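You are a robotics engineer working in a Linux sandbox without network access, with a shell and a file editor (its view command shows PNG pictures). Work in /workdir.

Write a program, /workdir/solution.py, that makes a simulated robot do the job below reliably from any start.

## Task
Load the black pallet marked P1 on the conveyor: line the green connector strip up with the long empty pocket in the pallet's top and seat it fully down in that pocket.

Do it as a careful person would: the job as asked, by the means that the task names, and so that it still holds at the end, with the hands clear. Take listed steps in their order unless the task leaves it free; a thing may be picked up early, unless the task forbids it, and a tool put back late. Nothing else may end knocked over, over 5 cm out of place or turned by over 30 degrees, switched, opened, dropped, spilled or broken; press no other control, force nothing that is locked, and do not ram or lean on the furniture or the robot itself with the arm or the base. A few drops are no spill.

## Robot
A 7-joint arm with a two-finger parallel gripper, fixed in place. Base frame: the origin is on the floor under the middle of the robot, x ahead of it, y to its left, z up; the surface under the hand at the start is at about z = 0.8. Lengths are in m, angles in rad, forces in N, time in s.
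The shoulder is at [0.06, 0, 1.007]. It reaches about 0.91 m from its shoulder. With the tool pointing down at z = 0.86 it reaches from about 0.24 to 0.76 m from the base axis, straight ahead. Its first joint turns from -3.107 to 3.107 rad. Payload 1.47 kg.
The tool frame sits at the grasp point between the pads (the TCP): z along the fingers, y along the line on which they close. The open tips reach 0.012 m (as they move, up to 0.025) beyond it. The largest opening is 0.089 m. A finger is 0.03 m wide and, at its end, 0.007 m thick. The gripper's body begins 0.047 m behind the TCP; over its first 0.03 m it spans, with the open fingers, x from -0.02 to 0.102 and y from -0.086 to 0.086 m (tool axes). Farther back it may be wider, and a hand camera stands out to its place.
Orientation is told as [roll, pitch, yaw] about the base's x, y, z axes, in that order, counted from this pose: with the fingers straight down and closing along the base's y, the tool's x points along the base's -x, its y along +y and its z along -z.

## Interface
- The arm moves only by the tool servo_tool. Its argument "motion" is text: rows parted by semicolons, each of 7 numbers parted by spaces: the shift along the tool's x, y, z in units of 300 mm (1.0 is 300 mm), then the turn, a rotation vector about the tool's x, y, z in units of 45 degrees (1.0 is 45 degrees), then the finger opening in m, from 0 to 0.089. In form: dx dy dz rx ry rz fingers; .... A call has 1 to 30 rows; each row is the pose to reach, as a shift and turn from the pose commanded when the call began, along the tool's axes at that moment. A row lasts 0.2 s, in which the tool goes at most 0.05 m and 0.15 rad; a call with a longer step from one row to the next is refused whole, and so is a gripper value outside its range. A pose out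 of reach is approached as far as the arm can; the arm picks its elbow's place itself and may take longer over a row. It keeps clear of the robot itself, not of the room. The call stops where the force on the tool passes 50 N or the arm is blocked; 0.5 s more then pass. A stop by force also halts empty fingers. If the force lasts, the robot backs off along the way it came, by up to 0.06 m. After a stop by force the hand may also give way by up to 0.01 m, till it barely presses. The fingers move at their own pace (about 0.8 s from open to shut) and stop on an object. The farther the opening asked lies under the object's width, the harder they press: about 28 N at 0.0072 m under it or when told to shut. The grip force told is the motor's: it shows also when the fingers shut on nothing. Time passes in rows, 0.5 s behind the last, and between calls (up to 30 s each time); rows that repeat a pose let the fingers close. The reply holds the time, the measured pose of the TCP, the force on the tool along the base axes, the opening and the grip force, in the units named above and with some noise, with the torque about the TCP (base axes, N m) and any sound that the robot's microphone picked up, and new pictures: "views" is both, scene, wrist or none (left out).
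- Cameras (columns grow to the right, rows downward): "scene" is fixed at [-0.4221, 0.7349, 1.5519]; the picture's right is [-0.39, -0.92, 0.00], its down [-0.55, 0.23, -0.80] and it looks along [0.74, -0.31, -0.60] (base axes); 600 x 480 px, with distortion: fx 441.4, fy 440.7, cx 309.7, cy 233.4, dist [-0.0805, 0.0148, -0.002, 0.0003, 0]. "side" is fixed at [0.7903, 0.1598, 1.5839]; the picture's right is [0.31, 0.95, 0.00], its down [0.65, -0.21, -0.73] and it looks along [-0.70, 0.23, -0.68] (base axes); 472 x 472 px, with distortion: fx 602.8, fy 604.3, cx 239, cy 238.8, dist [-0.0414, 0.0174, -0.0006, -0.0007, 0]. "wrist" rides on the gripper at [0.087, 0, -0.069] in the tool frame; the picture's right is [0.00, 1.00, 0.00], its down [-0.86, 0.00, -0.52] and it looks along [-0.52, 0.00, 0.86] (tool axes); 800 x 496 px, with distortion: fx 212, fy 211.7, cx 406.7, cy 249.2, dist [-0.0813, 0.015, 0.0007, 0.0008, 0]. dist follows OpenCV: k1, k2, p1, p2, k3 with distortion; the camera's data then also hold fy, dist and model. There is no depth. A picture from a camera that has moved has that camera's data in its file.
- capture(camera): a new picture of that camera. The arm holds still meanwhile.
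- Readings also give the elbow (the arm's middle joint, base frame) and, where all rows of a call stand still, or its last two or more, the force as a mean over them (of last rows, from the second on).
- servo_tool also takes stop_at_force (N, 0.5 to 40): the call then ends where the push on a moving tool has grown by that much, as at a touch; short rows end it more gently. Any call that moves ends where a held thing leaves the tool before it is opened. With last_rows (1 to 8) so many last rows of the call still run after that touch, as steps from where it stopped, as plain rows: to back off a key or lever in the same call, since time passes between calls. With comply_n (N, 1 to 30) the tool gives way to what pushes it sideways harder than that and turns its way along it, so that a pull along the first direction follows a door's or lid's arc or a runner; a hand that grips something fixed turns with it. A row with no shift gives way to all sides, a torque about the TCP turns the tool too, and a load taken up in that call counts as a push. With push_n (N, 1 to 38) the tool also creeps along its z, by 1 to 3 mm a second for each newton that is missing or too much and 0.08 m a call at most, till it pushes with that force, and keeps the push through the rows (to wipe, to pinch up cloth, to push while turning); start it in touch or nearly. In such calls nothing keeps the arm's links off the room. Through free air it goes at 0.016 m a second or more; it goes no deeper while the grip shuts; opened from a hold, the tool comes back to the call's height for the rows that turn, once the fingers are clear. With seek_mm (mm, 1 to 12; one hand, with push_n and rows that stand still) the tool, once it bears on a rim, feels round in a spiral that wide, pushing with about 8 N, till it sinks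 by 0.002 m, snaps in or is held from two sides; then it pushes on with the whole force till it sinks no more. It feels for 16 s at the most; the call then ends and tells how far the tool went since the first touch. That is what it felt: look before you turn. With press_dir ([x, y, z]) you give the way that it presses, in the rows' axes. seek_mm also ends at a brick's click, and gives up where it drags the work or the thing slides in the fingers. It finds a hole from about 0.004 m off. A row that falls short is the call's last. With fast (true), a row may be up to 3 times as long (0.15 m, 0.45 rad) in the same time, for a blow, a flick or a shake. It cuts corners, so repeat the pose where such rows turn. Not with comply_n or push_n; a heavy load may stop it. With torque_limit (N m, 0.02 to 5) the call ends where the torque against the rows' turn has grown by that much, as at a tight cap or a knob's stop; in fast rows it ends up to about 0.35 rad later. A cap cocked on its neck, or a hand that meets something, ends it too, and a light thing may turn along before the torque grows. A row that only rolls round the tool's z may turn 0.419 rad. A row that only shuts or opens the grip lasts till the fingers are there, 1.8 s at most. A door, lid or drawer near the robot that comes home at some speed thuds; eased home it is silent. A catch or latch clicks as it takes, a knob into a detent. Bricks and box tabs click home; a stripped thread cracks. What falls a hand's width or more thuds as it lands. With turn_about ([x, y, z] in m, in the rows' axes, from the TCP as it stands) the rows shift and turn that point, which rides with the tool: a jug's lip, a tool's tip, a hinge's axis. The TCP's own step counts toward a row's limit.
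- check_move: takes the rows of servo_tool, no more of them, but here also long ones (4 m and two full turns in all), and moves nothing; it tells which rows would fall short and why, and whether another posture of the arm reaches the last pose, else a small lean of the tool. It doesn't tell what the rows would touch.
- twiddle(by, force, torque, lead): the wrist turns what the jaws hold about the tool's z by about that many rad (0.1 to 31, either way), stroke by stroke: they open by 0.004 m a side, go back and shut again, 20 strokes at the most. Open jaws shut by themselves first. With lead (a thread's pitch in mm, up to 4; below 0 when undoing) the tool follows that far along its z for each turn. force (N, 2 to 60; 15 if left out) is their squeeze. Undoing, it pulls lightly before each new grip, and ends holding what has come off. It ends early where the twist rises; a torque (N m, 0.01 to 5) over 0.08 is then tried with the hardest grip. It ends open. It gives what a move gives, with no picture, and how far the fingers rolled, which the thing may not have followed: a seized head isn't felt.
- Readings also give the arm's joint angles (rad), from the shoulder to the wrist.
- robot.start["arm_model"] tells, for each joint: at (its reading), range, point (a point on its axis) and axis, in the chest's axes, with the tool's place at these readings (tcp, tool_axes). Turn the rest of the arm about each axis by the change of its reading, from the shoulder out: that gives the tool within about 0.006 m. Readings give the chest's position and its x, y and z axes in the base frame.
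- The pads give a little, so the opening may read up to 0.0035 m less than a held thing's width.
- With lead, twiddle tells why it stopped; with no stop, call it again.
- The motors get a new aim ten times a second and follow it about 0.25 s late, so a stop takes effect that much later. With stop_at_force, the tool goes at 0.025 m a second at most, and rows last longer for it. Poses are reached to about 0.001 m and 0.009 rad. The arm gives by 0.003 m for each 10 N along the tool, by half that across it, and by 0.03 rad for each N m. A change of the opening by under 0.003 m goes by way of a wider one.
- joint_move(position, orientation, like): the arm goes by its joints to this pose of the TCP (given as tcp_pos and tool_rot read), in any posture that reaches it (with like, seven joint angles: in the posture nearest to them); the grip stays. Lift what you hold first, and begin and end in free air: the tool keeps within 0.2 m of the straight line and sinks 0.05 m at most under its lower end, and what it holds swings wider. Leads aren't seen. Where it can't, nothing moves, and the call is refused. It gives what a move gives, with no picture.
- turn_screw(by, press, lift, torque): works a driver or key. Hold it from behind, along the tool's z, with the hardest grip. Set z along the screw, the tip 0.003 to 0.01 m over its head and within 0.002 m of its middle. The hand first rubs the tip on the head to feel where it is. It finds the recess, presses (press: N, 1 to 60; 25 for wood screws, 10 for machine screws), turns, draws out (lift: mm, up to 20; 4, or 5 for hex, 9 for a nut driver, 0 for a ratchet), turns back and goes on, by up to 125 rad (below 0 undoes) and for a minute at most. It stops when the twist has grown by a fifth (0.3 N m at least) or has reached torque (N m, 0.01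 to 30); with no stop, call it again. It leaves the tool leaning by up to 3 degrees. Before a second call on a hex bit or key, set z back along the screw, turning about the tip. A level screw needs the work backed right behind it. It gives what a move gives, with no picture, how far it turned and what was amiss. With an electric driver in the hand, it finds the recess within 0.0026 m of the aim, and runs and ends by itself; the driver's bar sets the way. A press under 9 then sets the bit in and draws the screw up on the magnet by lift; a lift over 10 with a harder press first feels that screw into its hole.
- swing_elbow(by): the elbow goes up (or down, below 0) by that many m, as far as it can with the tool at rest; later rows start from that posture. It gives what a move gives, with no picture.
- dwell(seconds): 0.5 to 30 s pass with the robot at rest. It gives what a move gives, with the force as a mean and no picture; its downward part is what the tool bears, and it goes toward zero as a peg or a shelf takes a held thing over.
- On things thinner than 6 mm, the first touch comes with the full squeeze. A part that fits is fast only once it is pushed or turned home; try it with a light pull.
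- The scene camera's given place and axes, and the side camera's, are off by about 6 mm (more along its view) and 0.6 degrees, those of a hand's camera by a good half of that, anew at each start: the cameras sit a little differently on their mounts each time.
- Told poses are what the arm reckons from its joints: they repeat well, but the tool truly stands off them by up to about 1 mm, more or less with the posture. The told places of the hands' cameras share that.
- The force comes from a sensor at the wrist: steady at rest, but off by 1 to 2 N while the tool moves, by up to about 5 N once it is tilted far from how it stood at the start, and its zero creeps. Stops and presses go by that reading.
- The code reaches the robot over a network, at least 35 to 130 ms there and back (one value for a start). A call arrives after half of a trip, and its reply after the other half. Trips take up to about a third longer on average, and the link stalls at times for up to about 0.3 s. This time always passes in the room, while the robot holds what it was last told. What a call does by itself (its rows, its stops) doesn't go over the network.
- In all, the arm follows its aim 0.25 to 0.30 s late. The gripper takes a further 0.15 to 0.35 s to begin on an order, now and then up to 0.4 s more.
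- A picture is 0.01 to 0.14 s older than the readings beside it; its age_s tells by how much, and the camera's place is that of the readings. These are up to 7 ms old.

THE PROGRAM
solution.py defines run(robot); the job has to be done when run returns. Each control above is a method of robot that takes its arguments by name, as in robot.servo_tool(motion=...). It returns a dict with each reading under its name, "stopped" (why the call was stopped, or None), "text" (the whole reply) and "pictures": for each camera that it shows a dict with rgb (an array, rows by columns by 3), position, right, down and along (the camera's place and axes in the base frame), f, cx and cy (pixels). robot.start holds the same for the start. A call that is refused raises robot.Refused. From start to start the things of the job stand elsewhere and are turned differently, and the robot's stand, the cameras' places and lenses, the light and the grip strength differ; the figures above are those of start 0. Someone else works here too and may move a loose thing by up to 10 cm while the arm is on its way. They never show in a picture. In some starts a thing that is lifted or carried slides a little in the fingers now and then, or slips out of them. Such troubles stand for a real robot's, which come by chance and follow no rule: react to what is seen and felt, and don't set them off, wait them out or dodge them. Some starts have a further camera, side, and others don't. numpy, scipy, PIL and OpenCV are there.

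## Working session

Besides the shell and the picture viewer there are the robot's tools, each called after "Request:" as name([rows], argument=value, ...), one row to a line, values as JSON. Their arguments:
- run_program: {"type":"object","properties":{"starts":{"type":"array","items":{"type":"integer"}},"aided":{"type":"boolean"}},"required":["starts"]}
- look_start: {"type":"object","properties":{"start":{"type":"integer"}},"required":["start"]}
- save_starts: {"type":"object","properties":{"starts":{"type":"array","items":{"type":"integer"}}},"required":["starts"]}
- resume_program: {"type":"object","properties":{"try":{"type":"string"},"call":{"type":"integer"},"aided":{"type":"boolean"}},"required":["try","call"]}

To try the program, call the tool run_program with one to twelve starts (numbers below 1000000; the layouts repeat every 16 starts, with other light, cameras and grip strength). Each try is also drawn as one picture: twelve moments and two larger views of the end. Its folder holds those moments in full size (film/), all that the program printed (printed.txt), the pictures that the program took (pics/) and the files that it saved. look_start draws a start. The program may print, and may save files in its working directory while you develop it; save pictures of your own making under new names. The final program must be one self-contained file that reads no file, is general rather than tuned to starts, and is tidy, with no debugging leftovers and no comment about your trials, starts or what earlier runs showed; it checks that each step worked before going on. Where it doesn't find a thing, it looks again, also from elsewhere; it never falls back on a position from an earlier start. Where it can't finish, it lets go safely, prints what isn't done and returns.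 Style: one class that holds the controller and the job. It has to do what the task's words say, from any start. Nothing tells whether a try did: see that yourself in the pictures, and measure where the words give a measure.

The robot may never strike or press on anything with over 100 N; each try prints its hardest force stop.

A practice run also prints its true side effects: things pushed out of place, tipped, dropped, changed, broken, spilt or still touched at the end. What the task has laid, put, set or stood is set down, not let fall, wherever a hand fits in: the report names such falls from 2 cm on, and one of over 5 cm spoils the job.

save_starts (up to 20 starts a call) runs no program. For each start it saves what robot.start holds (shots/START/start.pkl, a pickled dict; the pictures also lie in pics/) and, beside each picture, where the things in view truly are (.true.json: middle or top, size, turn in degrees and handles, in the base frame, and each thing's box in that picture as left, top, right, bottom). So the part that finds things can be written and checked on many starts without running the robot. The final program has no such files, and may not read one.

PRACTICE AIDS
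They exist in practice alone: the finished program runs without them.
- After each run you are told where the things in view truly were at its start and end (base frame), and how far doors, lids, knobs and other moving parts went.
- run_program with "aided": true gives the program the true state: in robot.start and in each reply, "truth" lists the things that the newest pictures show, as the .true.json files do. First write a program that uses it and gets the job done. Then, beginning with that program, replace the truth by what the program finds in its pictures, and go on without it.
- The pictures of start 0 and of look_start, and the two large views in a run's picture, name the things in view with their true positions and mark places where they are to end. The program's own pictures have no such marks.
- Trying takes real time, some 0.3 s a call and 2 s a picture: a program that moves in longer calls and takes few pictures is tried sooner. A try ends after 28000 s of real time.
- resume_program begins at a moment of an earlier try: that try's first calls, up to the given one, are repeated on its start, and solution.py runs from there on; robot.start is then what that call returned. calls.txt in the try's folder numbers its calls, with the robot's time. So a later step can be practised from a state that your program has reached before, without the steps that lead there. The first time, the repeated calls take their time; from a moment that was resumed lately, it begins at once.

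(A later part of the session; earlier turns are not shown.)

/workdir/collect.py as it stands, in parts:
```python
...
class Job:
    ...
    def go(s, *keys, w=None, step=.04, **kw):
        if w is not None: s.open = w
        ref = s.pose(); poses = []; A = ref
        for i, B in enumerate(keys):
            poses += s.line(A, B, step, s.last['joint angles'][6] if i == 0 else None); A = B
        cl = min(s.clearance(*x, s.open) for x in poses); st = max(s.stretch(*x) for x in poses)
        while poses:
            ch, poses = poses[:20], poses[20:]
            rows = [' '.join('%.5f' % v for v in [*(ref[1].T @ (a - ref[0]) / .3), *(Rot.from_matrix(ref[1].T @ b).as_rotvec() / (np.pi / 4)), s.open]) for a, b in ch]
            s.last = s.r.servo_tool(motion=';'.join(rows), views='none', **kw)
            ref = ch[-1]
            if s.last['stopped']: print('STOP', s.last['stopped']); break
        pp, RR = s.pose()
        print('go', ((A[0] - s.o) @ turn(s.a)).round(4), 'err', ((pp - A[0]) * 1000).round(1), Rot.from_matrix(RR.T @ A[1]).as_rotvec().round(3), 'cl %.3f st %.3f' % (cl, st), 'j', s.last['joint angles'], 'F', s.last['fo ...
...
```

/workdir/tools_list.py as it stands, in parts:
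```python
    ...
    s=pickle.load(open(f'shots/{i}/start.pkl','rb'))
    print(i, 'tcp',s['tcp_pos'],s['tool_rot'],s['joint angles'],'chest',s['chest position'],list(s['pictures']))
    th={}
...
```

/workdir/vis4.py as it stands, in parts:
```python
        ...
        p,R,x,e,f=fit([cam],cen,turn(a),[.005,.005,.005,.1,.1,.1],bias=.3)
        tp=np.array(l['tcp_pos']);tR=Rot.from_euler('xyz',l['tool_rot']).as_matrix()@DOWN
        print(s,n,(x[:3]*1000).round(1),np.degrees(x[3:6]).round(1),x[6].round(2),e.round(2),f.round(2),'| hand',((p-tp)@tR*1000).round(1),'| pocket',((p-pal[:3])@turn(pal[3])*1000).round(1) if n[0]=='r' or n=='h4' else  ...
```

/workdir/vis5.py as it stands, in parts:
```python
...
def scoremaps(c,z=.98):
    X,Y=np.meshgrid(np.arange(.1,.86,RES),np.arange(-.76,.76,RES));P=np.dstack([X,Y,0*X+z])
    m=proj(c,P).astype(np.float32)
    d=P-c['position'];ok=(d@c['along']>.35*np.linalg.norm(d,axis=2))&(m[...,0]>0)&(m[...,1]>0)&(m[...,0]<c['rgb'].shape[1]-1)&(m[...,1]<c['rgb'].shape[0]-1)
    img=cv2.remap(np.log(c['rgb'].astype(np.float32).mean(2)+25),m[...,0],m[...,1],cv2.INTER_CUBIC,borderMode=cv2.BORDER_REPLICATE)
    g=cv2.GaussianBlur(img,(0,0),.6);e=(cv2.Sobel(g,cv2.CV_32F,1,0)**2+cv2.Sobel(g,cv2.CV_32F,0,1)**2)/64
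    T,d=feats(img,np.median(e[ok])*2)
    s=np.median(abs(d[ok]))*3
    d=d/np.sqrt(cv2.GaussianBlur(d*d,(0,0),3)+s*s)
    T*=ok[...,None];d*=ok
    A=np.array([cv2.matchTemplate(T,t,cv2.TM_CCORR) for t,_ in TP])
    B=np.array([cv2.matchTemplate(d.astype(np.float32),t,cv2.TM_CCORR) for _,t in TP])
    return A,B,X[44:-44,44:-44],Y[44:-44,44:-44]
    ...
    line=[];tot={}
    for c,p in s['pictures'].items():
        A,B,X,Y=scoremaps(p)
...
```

View /tmp/o.png

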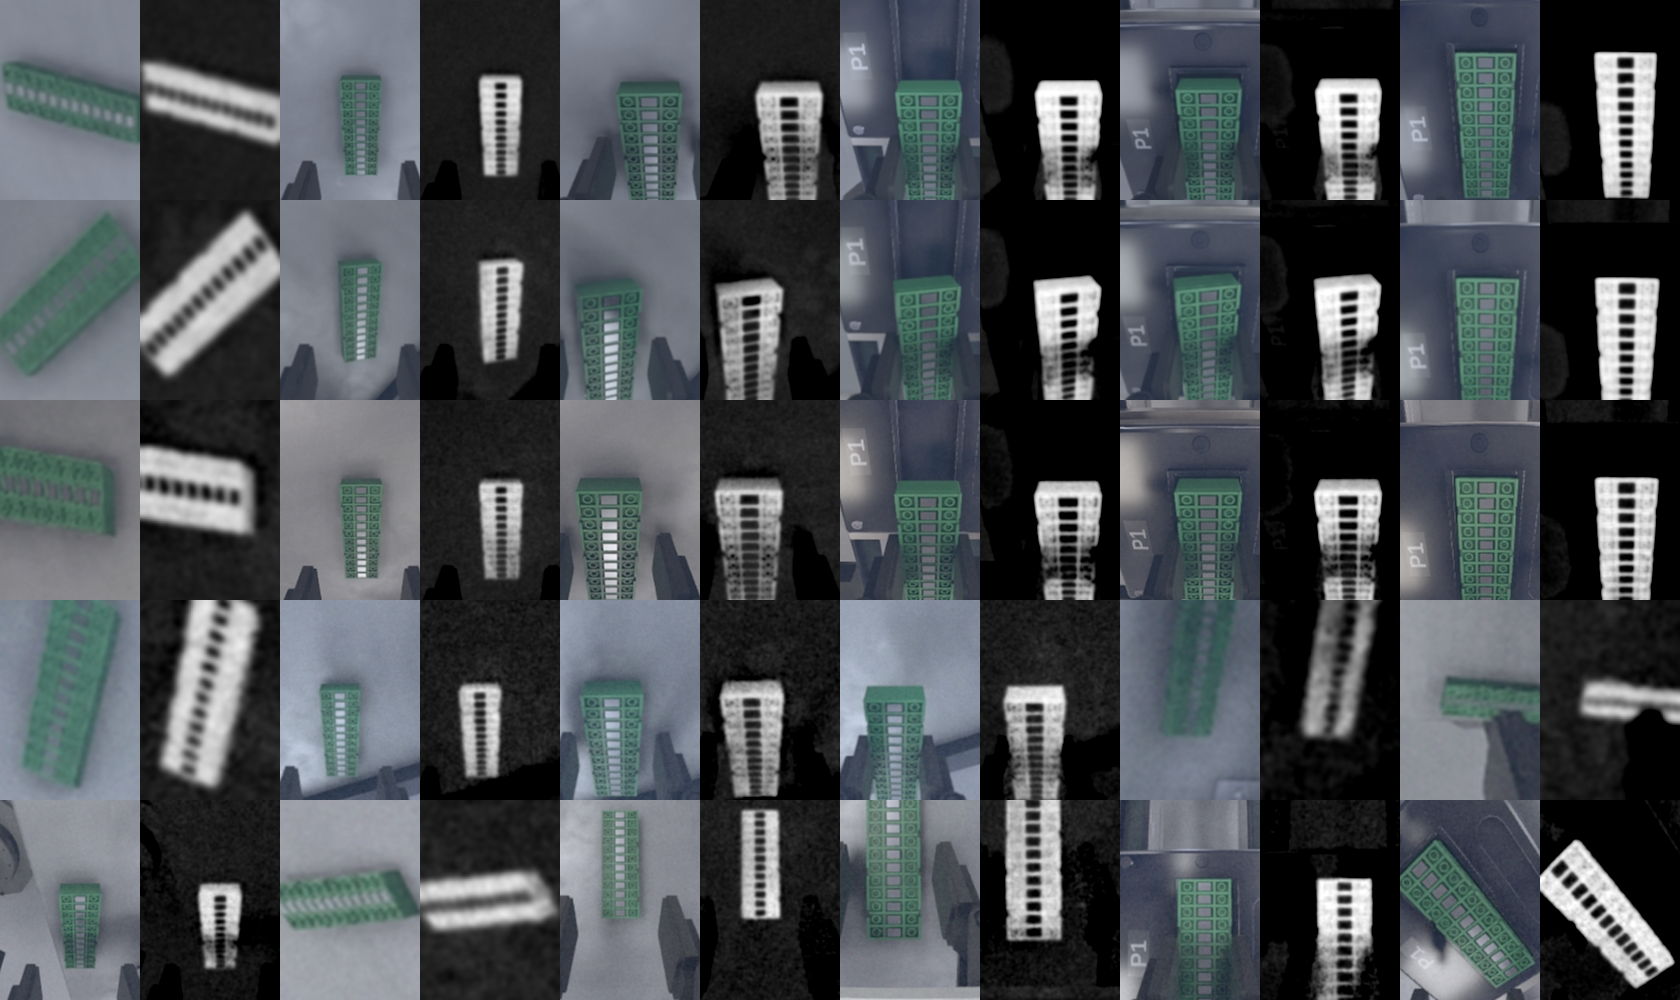

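```bash
cd /workdir; cat > main.py <<'E'
"""Seats the green connector strip in the long pocket of pallet P1.

Poses are 4 x 4 matrices in the base frame. The station frame stands on the floor under the
pocket: u runs along the conveyor, away from the robot, and v towards the P1 label.
The strip's frame has x along its length and z out of its labelled face.
"""
from itertools import product

import cv2
import numpy as np
from numpy.linalg import inv, norm
from scipy.ndimage import map_coordinates, maximum_filter
from scipy.optimize import least_squares
from scipy.spatial.transform import Rotation

TABLE = .8
PALLET_TOP = .98
RIM_HEIGHT = .004
STRIP_HALF = np.array([.044, .015, .0075])
STRIP_CORNERS = np.array(list(product((-1, 1), repeat=3))) * STRIP_HALF
FINGERTIP = .024        # beyond the TCP
GRIP_HEIGHT = .0135     # fingertips lie this far under the strip's top, plus the rim's clearance
OPEN = .046
CLEAR_SPOT = (-.14, .26)

# Things to keep off, as boxes in the station frame: u, u, v, v, z, z.
OBSTACLES = np.array([
    [.101, 2., .09, 2., .8, 2.],            # guard wall
    [.089, .13, .085, .155, .8, 2.],        # its post
    [.05, .12, .08, .17, 1.3, 1.7],         # its handle
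    [.082, .3, -.065, .1, 1.14, 1.31],      # inspection camera
    [.078, .12, .06, .13, .97, 1.3],        # its cable
    [-.28, 2., -.2, .075, .867, .945],      # conveyor
    [-.28, 2., -.2, .082, .915, .945],      # its belt
    [-.28, -.2, -.2, .083, .867, .945],     # its pulley
    [-.18, -.14, -.2, .076, .8, .87],       # its leg
    [-.25, -.2, -.05, .065, .94, .99],      # its end stop
    [-.085, .075, -.06, .07, .94, .975],    # pallet
    [-.2, -.08, -.41, -.23, .8, 1.1],       # press
    [-.125, -.08, -.35, -.3, .8, 1.23]])    # its lever

# The pallet's top, seen from the middle of the pocket.
PLATE = np.array([(-.0622, -.053), (.0668, -.053), (.0668, .062), (-.0622, .062)])
SCREWS = np.array(list(product((-.0556, .0602), (-.0439, .0539))))
SOCKET = np.array([.0602, .0034])
OVAL = np.array([.0014, -.0379])
LABEL = np.array([-.00035, .0442])
RIM_INNER, RIM_OUTER = np.array([.0455, .0166]), np.array([.0485, .0201])
QUADRANTS = np.array([(1, -1), (1, 1), (-1, 1), (-1, -1)])
LANDMARKS = ([(*at, .0055, .0055) for at in (*SCREWS, SOCKET)]      # middle and half size
             + [(side * .0264, OVAL[1], .014, .011) for side in (-1, 1)]
             + [(*LABEL, .011, .008)]
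             + [(*sign * (.038, .012), .014, .012) for sign in QUADRANTS])


def shift(x=0., y=0., z=0.):
    pose = np.eye(4)
    pose[:3, 3] = x, y, z
    return pose


def turn(x=0., y=0., z=0.):
    """The pose that turns by this rotation vector."""
    pose = np.eye(4)
    pose[:3, :3] = cv2.Rodrigues(np.array([x, y, z], float))[0]
    return pose


def nudge(vector):
    return shift(*vector[:3]) @ turn(*vector[3:6])


def offset(start, end):
    """Shift and rotation vector from one pose to another, along the axes of the first."""
    step = inv(start) @ end
    return np.r_[step[:3, 3], Rotation.from_matrix(step[:3, :3]).as_rotvec()]


def near(first, second, metres, radians):
    step = offset(first, second)
    return norm(step[:3]) < metres and norm(step[3:]) < radians


def place(pose, points):
    return np.asarray(points) @ pose[:3, :3].T + pose[:3, 3]


def wrap(angle):
    return (angle + np.pi) % (2 * np.pi) - np.pi


def blur(image, sigma):
    return cv2.GaussianBlur(image, (0, 0), sigma)


class PalletLoader:
    """Finds pallet and strip, seats the strip and checks it. A step that fails raises RuntimeError."""

    def __init__(self, robot):
        self.robot = robot
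        self.state = robot.start
        self.opening = min(robot.start['width'], .089)
        self.start_pose = self.tool()
        self.mount = np.zeros(6)    # correction of the wrist camera's told pose
        self.station = None
        self.pocket = None          # the middle of the pocket's floor
        self.held = None            # the strip in the tool frame, while it is gripped

    # ---- The arm

    def tool(self):
        pose = shift(*self.state['tcp_pos'])
        pose[:3, :3] = Rotation.from_euler('xyz', self.state['tool_rot']).as_matrix()
        return pose @ turn(y=np.pi)

    def at(self, u, v, z, heading=0., pitch=0., roll=0.):
        """A tool pose in the station; heading is the way the hand camera stands out."""
        return self.station @ shift(u, v, z) @ turn(z=heading) @ turn(x=np.pi + roll) @ turn(y=pitch)

    def forward(self, angles):
        """The tool pose and each joint's point and axis at these joint angles."""
        start = self.robot.start
        model = start['arm_model']
        pose, points, axes = np.eye(4), [], []
        for change, point, axis in zip(angles - model['at'], model['point'], model['axis']):
            point = start['chest position'] + np.dot(point, start['chest axes'])
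            axis = np.dot(axis, start['chest axes'])
            points.append(place(pose, point))
            axes.append(pose[:3, :3] @ axis)
            pose = pose @ shift(*point) @ turn(*axis * change) @ shift(*-point)
        return pose @ self.start_pose, np.array(points), np.array(axes)

    def posture(self, target):
        """Joint angles for a tool pose with the elbow straight above the arm, or None."""
        azimuth = np.arctan2(target[1, 3], target[0, 3])
        heading = np.arctan2(target[1, 0] + target[0, 1], target[0, 0] - target[1, 1])
        angles = np.array([azimuth, .5, 0, 1.4, 0, 1.3, azimuth - heading])
        for _ in range(20):
            pose, points, axes = self.forward(angles)
            error = (offset(pose, target).reshape(2, 3) @ pose[:3, :3].T).ravel()
            if norm(error) < 5e-4:
                angles[6] = wrap(angles[6])
                return angles
            jacobian = np.c_[np.cross(axes, pose[:3, 3] - points), axes].T
            jacobian[:, 2] = 0
            step = jacobian.T @ np.linalg.solve(jacobian @ jacobian.T + 1e-5 * np.eye(6), error)
            angles = angles + step * min(1, .4 / abs(step).max())
        return None

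    def comfortable(self, angles):
        """Whether a posture keeps off the joint limits, the stretched elbow and the straight wrist."""
        return (angles is not None and angles[1] > -.7 and .5 < angles[3] < 2.9
                and abs(angles[4]) < 1.7 and .5 < angles[5] < 2.8 and abs(angles[6]) < 2.6)

    def hand_points(self, opening):
        """Points on the outline of the hand and of what it holds, in the tool frame."""
        pad, knuckle = opening / 2, .054 + .39 * opening
        outline = [(.015, pad + .007, FINGERTIP), (.015, pad + .015, .009), (.015, pad + .018, -.02),
                   (.008, knuckle, -.042), (.008, knuckle, -.065)]
        outline += [(.022, .052, z) for z in (-.047, -.075, -.1, -.17)]
        outline += [(x, y, z) for x, y in ((.045, 0), (.032, .032), (0, .045)) for z in (-.12, -.15, -.2)]
        points = [(a * x, b * y, z) for x, y, z in outline for a, b in QUADRANTS]
        camera_and_plug = [(.072, -.075), (.098, -.06), (.11, -.083), (.085, -.1), (.05, -.06),
                           (-.056, -.072), (-.056, -.095), (-.056, -.12)]
        points += [(x, y, z) for x, z in camera_and_plug for y in (-.017, .017)]
        return np.array(points) if self.held is None else np.r_[points, place(self.held, STRIP_CORNERS)]

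    def clearance(self, angles, opening):
        """The least distance of hand and forearm from the station, and their least height."""
        pose, joints, _ = self.forward(angles)
        hand = place(pose, self.hand_points(opening))
        arm = np.r_[np.linspace(joints[3], joints[5], 7), joints[6:]]
        radius = np.r_[np.zeros(len(hand)), np.full(len(arm), .065)]
        points = place(inv(self.station), np.r_[hand, arm])[:, None]
        gap = np.maximum(OBSTACLES[:, 0::2] - points, points - OBSTACLES[:, 1::2])
        distance = norm(np.maximum(gap, 0), axis=2) + np.minimum(gap.max(axis=2), 0)
        return (distance.min(axis=1) - radius).min(), (points[:, 0, 2] - radius).min()

    def reachable(self, pose, opening, margin=.005):
        angles = self.posture(pose)
        if not self.comfortable(angles):
            return False
        distance, height = self.clearance(angles, opening)
        return distance > margin and height > TABLE - .002

    def free(self, first, last):
        """Whether the joints can go straight from one posture to another."""
        steps = int(abs(last - first).max() / .04) + 3
        room = np.array([self.clearance(angles, self.opening) for angles in np.linspace(first, last, steps)])
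        distance, height = np.minimum(room[0], room[-1])
        return room[:, 0].min() > min(distance - .002, .015) and room[:, 1].min() > height - .012

    def route(self, first, last):
        """Postures that lead round the station's obstacles from one posture to another."""
        if self.free(first, last):
            return [last]
        ends = [self.forward(angles)[0] for angles in (first, last)]
        spots = [self.at(*CLEAR_SPOT, z) for z in (.92, 1.06)] + [self.at(-.2, .1, 1.15)]
        turned = [shift(*spot[:3, 3] - end[:3, 3]) @ end for spot in spots for end in ends]
        backed = [move for end in ends for move in (end @ shift(z=-.06), shift(z=.1) @ end)]
        stops = [angles for angles in map(self.posture, backed + turned + spots)
                 if self.comfortable(angles) and self.clearance(angles, self.opening)[0] > .01]
        outward = [angles for angles in stops if self.free(first, angles)]
        inward = [angles for angles in stops if self.free(angles, last)]
        for a, b in sorted(product(outward, inward),
                           key=lambda via: norm(np.diff([first, *via, last], axis=0), axis=1).sum()):
            if self.free(a, b):
                return [a, b, last]
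        raise RuntimeError('there is no free way for the hand')

    def follow(self, poses, **options):
        """Moves through the poses, a row for each; returns whether the hand got to the last."""
        for first in range(0, len(poses), 30):
            part, origin = poses[first:first + 30], self.tool()
            rows = [[*offset(origin, pose) / np.repeat([.3, np.pi / 4], 3), self.opening] for pose in part]
            motion = ';'.join(' '.join(f'{value:.5f}' for value in row) for row in rows)
            self.state = self.robot.servo_tool(motion=motion, views='none', **options)
            if self.held is not None and self.state['width'] < .008:
                self.held = None
                raise RuntimeError('the strip slipped out of the fingers')
            if self.state['stopped'] or not near(self.tool(), part[-1], .008, .05):
                return False
        return True

    def travel(self, *targets):
        """Goes through free air to each of the targets in turn."""
        postures = [self.posture(pose) for pose in (self.tool(), *targets)]
        if any(angles is None for angles in postures):
            raise RuntimeError('a pose is out of reach')
        roll = self.state['joint angles'][6]
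        postures[0][6] = roll + wrap(postures[0][6] - roll)
        stops = postures[:1]
        for angles in postures[1:]:
            stops += self.route(stops[-1], angles)
        path = np.concatenate([np.linspace(a, b, 25) for a, b in zip(stops, stops[1:])])
        poses = [self.forward(angles)[0] for angles in path]
        steps = np.array([offset(a, b) for a, b in zip(poses, poses[1:])])
        rows = np.r_[0, np.cumsum(np.maximum(norm(steps[:, :3], axis=1) / .04, norm(steps[:, 3:], axis=1) / .12))]
        marks = np.linspace(0, rows[-1], int(rows[-1]) + 2)[1:]
        path = np.transpose([np.interp(marks, rows, joint) for joint in path.T])
        if not self.follow([self.forward(angles)[0] for angles in path] + [targets[-1]]):
            raise RuntimeError('the arm was stopped on its way')

    def straight(self, target, step=.015, **options):
        """A short straight move; returns whether the hand got there."""
        origin = self.tool()
        way = offset(origin, target)
        count = int(max(norm(way[:3]) / step, norm(way[3:]) / .06)) + 1
        return self.follow([origin @ nudge(way * (k + 1) / count) for k in range(count)], **options)

    def set_fingers(self, opening):
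        self.opening = opening
        self.follow([self.tool()] * 3)

    # ---- Pictures

    def look(self):
        return self.robot.capture(camera='wrist')['pictures']['wrist']

    def camera_pose(self, picture, mount=None):
        pose = shift(*picture['position'])
        pose[:3, :3] = np.transpose([picture['right'], picture['down'], picture['along']])
        return pose @ nudge(self.mount if mount is None else mount)

    def project(self, picture, points, mount=None):
        local = place(inv(self.camera_pose(picture, mount)), points)
        depth = np.maximum(local[..., 2], .2 * norm(local, axis=-1))
        x, y = local[..., 0] / depth, local[..., 1] / depth
        k1, k2, p1, p2, k3 = picture.get('dist', np.zeros(5))
        r2 = x * x + y * y
        gain = 1 + r2 * (k1 + r2 * (k2 + r2 * k3))
        column = x * gain + 2 * p1 * x * y + p2 * (r2 + 2 * x * x)
        row = y * gain + 2 * p2 * x * y + p1 * (r2 + 2 * y * y)
        return np.stack([picture['f'] * column + picture['cx'],
                         picture.get('fy', picture['f']) * row + picture['cy']], axis=-1)

    def on_plane(self, picture, pixels, height):
        """Where the pixels' rays meet a level plane."""
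        matrix = np.array([[picture['f'], 0, picture['cx']],
                           [0, picture.get('fy', picture['f']), picture['cy']], [0, 0, 1]])
        flat = cv2.undistortPoints(np.array(pixels, float).reshape(-1, 1, 2), matrix,
                                   np.array(picture.get('dist', np.zeros(5)), float))[:, 0]
        camera = self.camera_pose(picture)
        rays = np.c_[flat, np.ones(len(flat))] @ camera[:3, :3].T
        return camera[:3, 3] + rays * (height - camera[2, 3]) / np.minimum(rays[:, 2:], -1e-3)

    def plan_view(self, picture, frame, half, cell):
        """Log brightness on a square of the frame's xy plane, and where the picture covers it."""
        ticks = np.arange(round(2 * half / cell) + 1) * cell - half
        x, y = np.meshgrid(ticks, ticks)
        pixels = self.project(picture, place(frame, np.dstack([x, y, 0 * x]))).astype(np.float32)
        grey = np.log(picture['rgb'].astype(np.float32).mean(axis=2) + 25)
        covered = ((pixels > 0) & (pixels < grey.shape[::-1])).all(axis=2)
        return cv2.remap(grey, pixels, None, cv2.INTER_CUBIC, borderMode=cv2.BORDER_REPLICATE), covered

    @staticmethod
    def edge_field(image, sigma, covered=None):
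        """The direction of edges, whichever side is the brighter, with their contrast evened out."""
        smooth = blur(image, sigma)
        dx, dy = cv2.Sobel(smooth, cv2.CV_32F, 1, 0), cv2.Sobel(smooth, cv2.CV_32F, 0, 1)
        tensor = blur(np.dstack([dx * dx - dy * dy, 2 * dx * dy, dx * dx + dy * dy]), 1)
        energy = tensor[..., 2]
        noise = 2000. if covered is None else 3 * np.median(energy[covered] if covered.any() else 1.) + 1e-6
        field = tensor[..., :2] / np.sqrt((energy + noise) * (blur(energy, 4) + noise))[..., None]
        return (field if covered is None else field * covered[..., None]).astype(np.float32)

    @staticmethod
    def best_match(field, pattern):
        """The pattern's offset from the field's middle in cells, and the match from 0 to 1."""
        scores = cv2.matchTemplate(field, pattern, cv2.TM_CCORR_NORMED)
        row, column = np.unravel_index(scores.argmax(), scores.shape)
        if not (0 < row < scores.shape[0] - 1 and 0 < column < scores.shape[1] - 1):
            return np.zeros(2), 0.
        fine = [(a - c) / (2 * (a - 2 * b + c) - 1e-9)
                for a, b, c in (scores[row, column - 1:column + 2], scores[row - 1:row + 2, column])]
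        return np.add([column, row], fine) - (np.array(scores.shape[::-1]) - 1) / 2, scores[row, column]

    # ---- The pallet

    @staticmethod
    def draw_pallet(half, cell, eye=(0, 0, 9.), yaw=0., surround=170):
        """A plan view of the pallet's top as a camera at eye sees it."""
        size, fine = round(2 * half / cell) + 1, 4
        image = np.full((size * fine, size * fine), surround, np.uint8)
        eye = np.array(eye)

        def draw(points, grey, width=0., height=0., closed=True):
            points = (eye[:2] + (points - eye[:2]) * eye[2] / (eye[2] - height)) @ turn(z=yaw)[:2, :2].T
            pixels = [np.round(((points + half) / cell * fine + (fine - 1) / 2) * 16).astype(np.int32)]
            if width:
                cv2.polylines(image, pixels, closed, grey, max(1, round(width / cell * fine)), cv2.LINE_AA, 4)
            else:
                cv2.fillPoly(image, pixels, grey, cv2.LINE_AA, 4)

        angles = np.linspace(-np.pi / 2, np.pi / 2, 24)
        arc = np.c_[np.cos(angles), np.sin(angles)]
        draw(PLATE, 100)
        for screw in SCREWS:
            draw(screw + np.r_[arc, -arc] * .0039, 200)
        draw(SOCKET + np.r_[arc, -arc] * .0039, 0, .0004)
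        end = arc * .0081 + (.0264, 0)
        draw(OVAL + np.r_[end, -end], 220, .0005)
        letter = np.r_[[(-.0073, -.0042), (-.0073, .0043)], arc[::-1] * .0027 + (-.0032, .0016), [(-.0073, -.0011)]]
        for stroke in (letter, [(.0028, .0028), (.0052, .0044), (.0052, -.0043)], [(.0026, -.0044), (.0078, -.0044)]):
            draw(LABEL + stroke, 255, .0019, closed=False)
        for rim, facing in ((RIM_INNER, -1), (RIM_OUTER, 1)):
            corners = QUADRANTS * rim
            for side in np.stack([corners, np.roll(corners, -1, axis=0)], axis=1):
                if facing * (eye[:2] - side[0]) @ side.mean(axis=0) > 0:
                    draw(side, 65, .0005)
            draw(corners, 0, max(.0005, .4 * cell), RIM_HEIGHT)
        return cv2.resize(image, (size, size), interpolation=cv2.INTER_AREA).astype(np.float32)

    def pallet_votes(self, picture, frame, yaws, mount):
        """How well the pallet fits the picture at each yaw and each 2 mm cell round the frame."""
        self.mount, kept = mount, self.mount
        view, covered = self.plan_view(picture, frame, .72, .002)
        self.mount = kept
        edges = self.edge_field(view, .6, covered)
        spots = blur(view, .7) - blur(view, 2.5)
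        noise = 3 * np.median(abs(spots[covered])) if covered.any() else 1.
        spots = (covered * spots / np.sqrt(blur(spots ** 2, 3) + noise ** 2)).astype(np.float32)
        votes = []
        for yaw in yaws:
            lines = self.edge_field(self.draw_pallet(.088, .002, yaw=yaw), .6)
            marks = self.draw_pallet(.088, .002, yaw=yaw, surround=100)
            marks = blur(marks, .7) - blur(marks, 2.5)
            votes.append(cv2.matchTemplate(edges, lines / norm(lines), cv2.TM_CCORR)
                         + 2 * cv2.matchTemplate(spots, marks / norm(marks), cv2.TM_CCORR))
        return blur_votes(np.array(votes))
E
```

```text
(no output)
```

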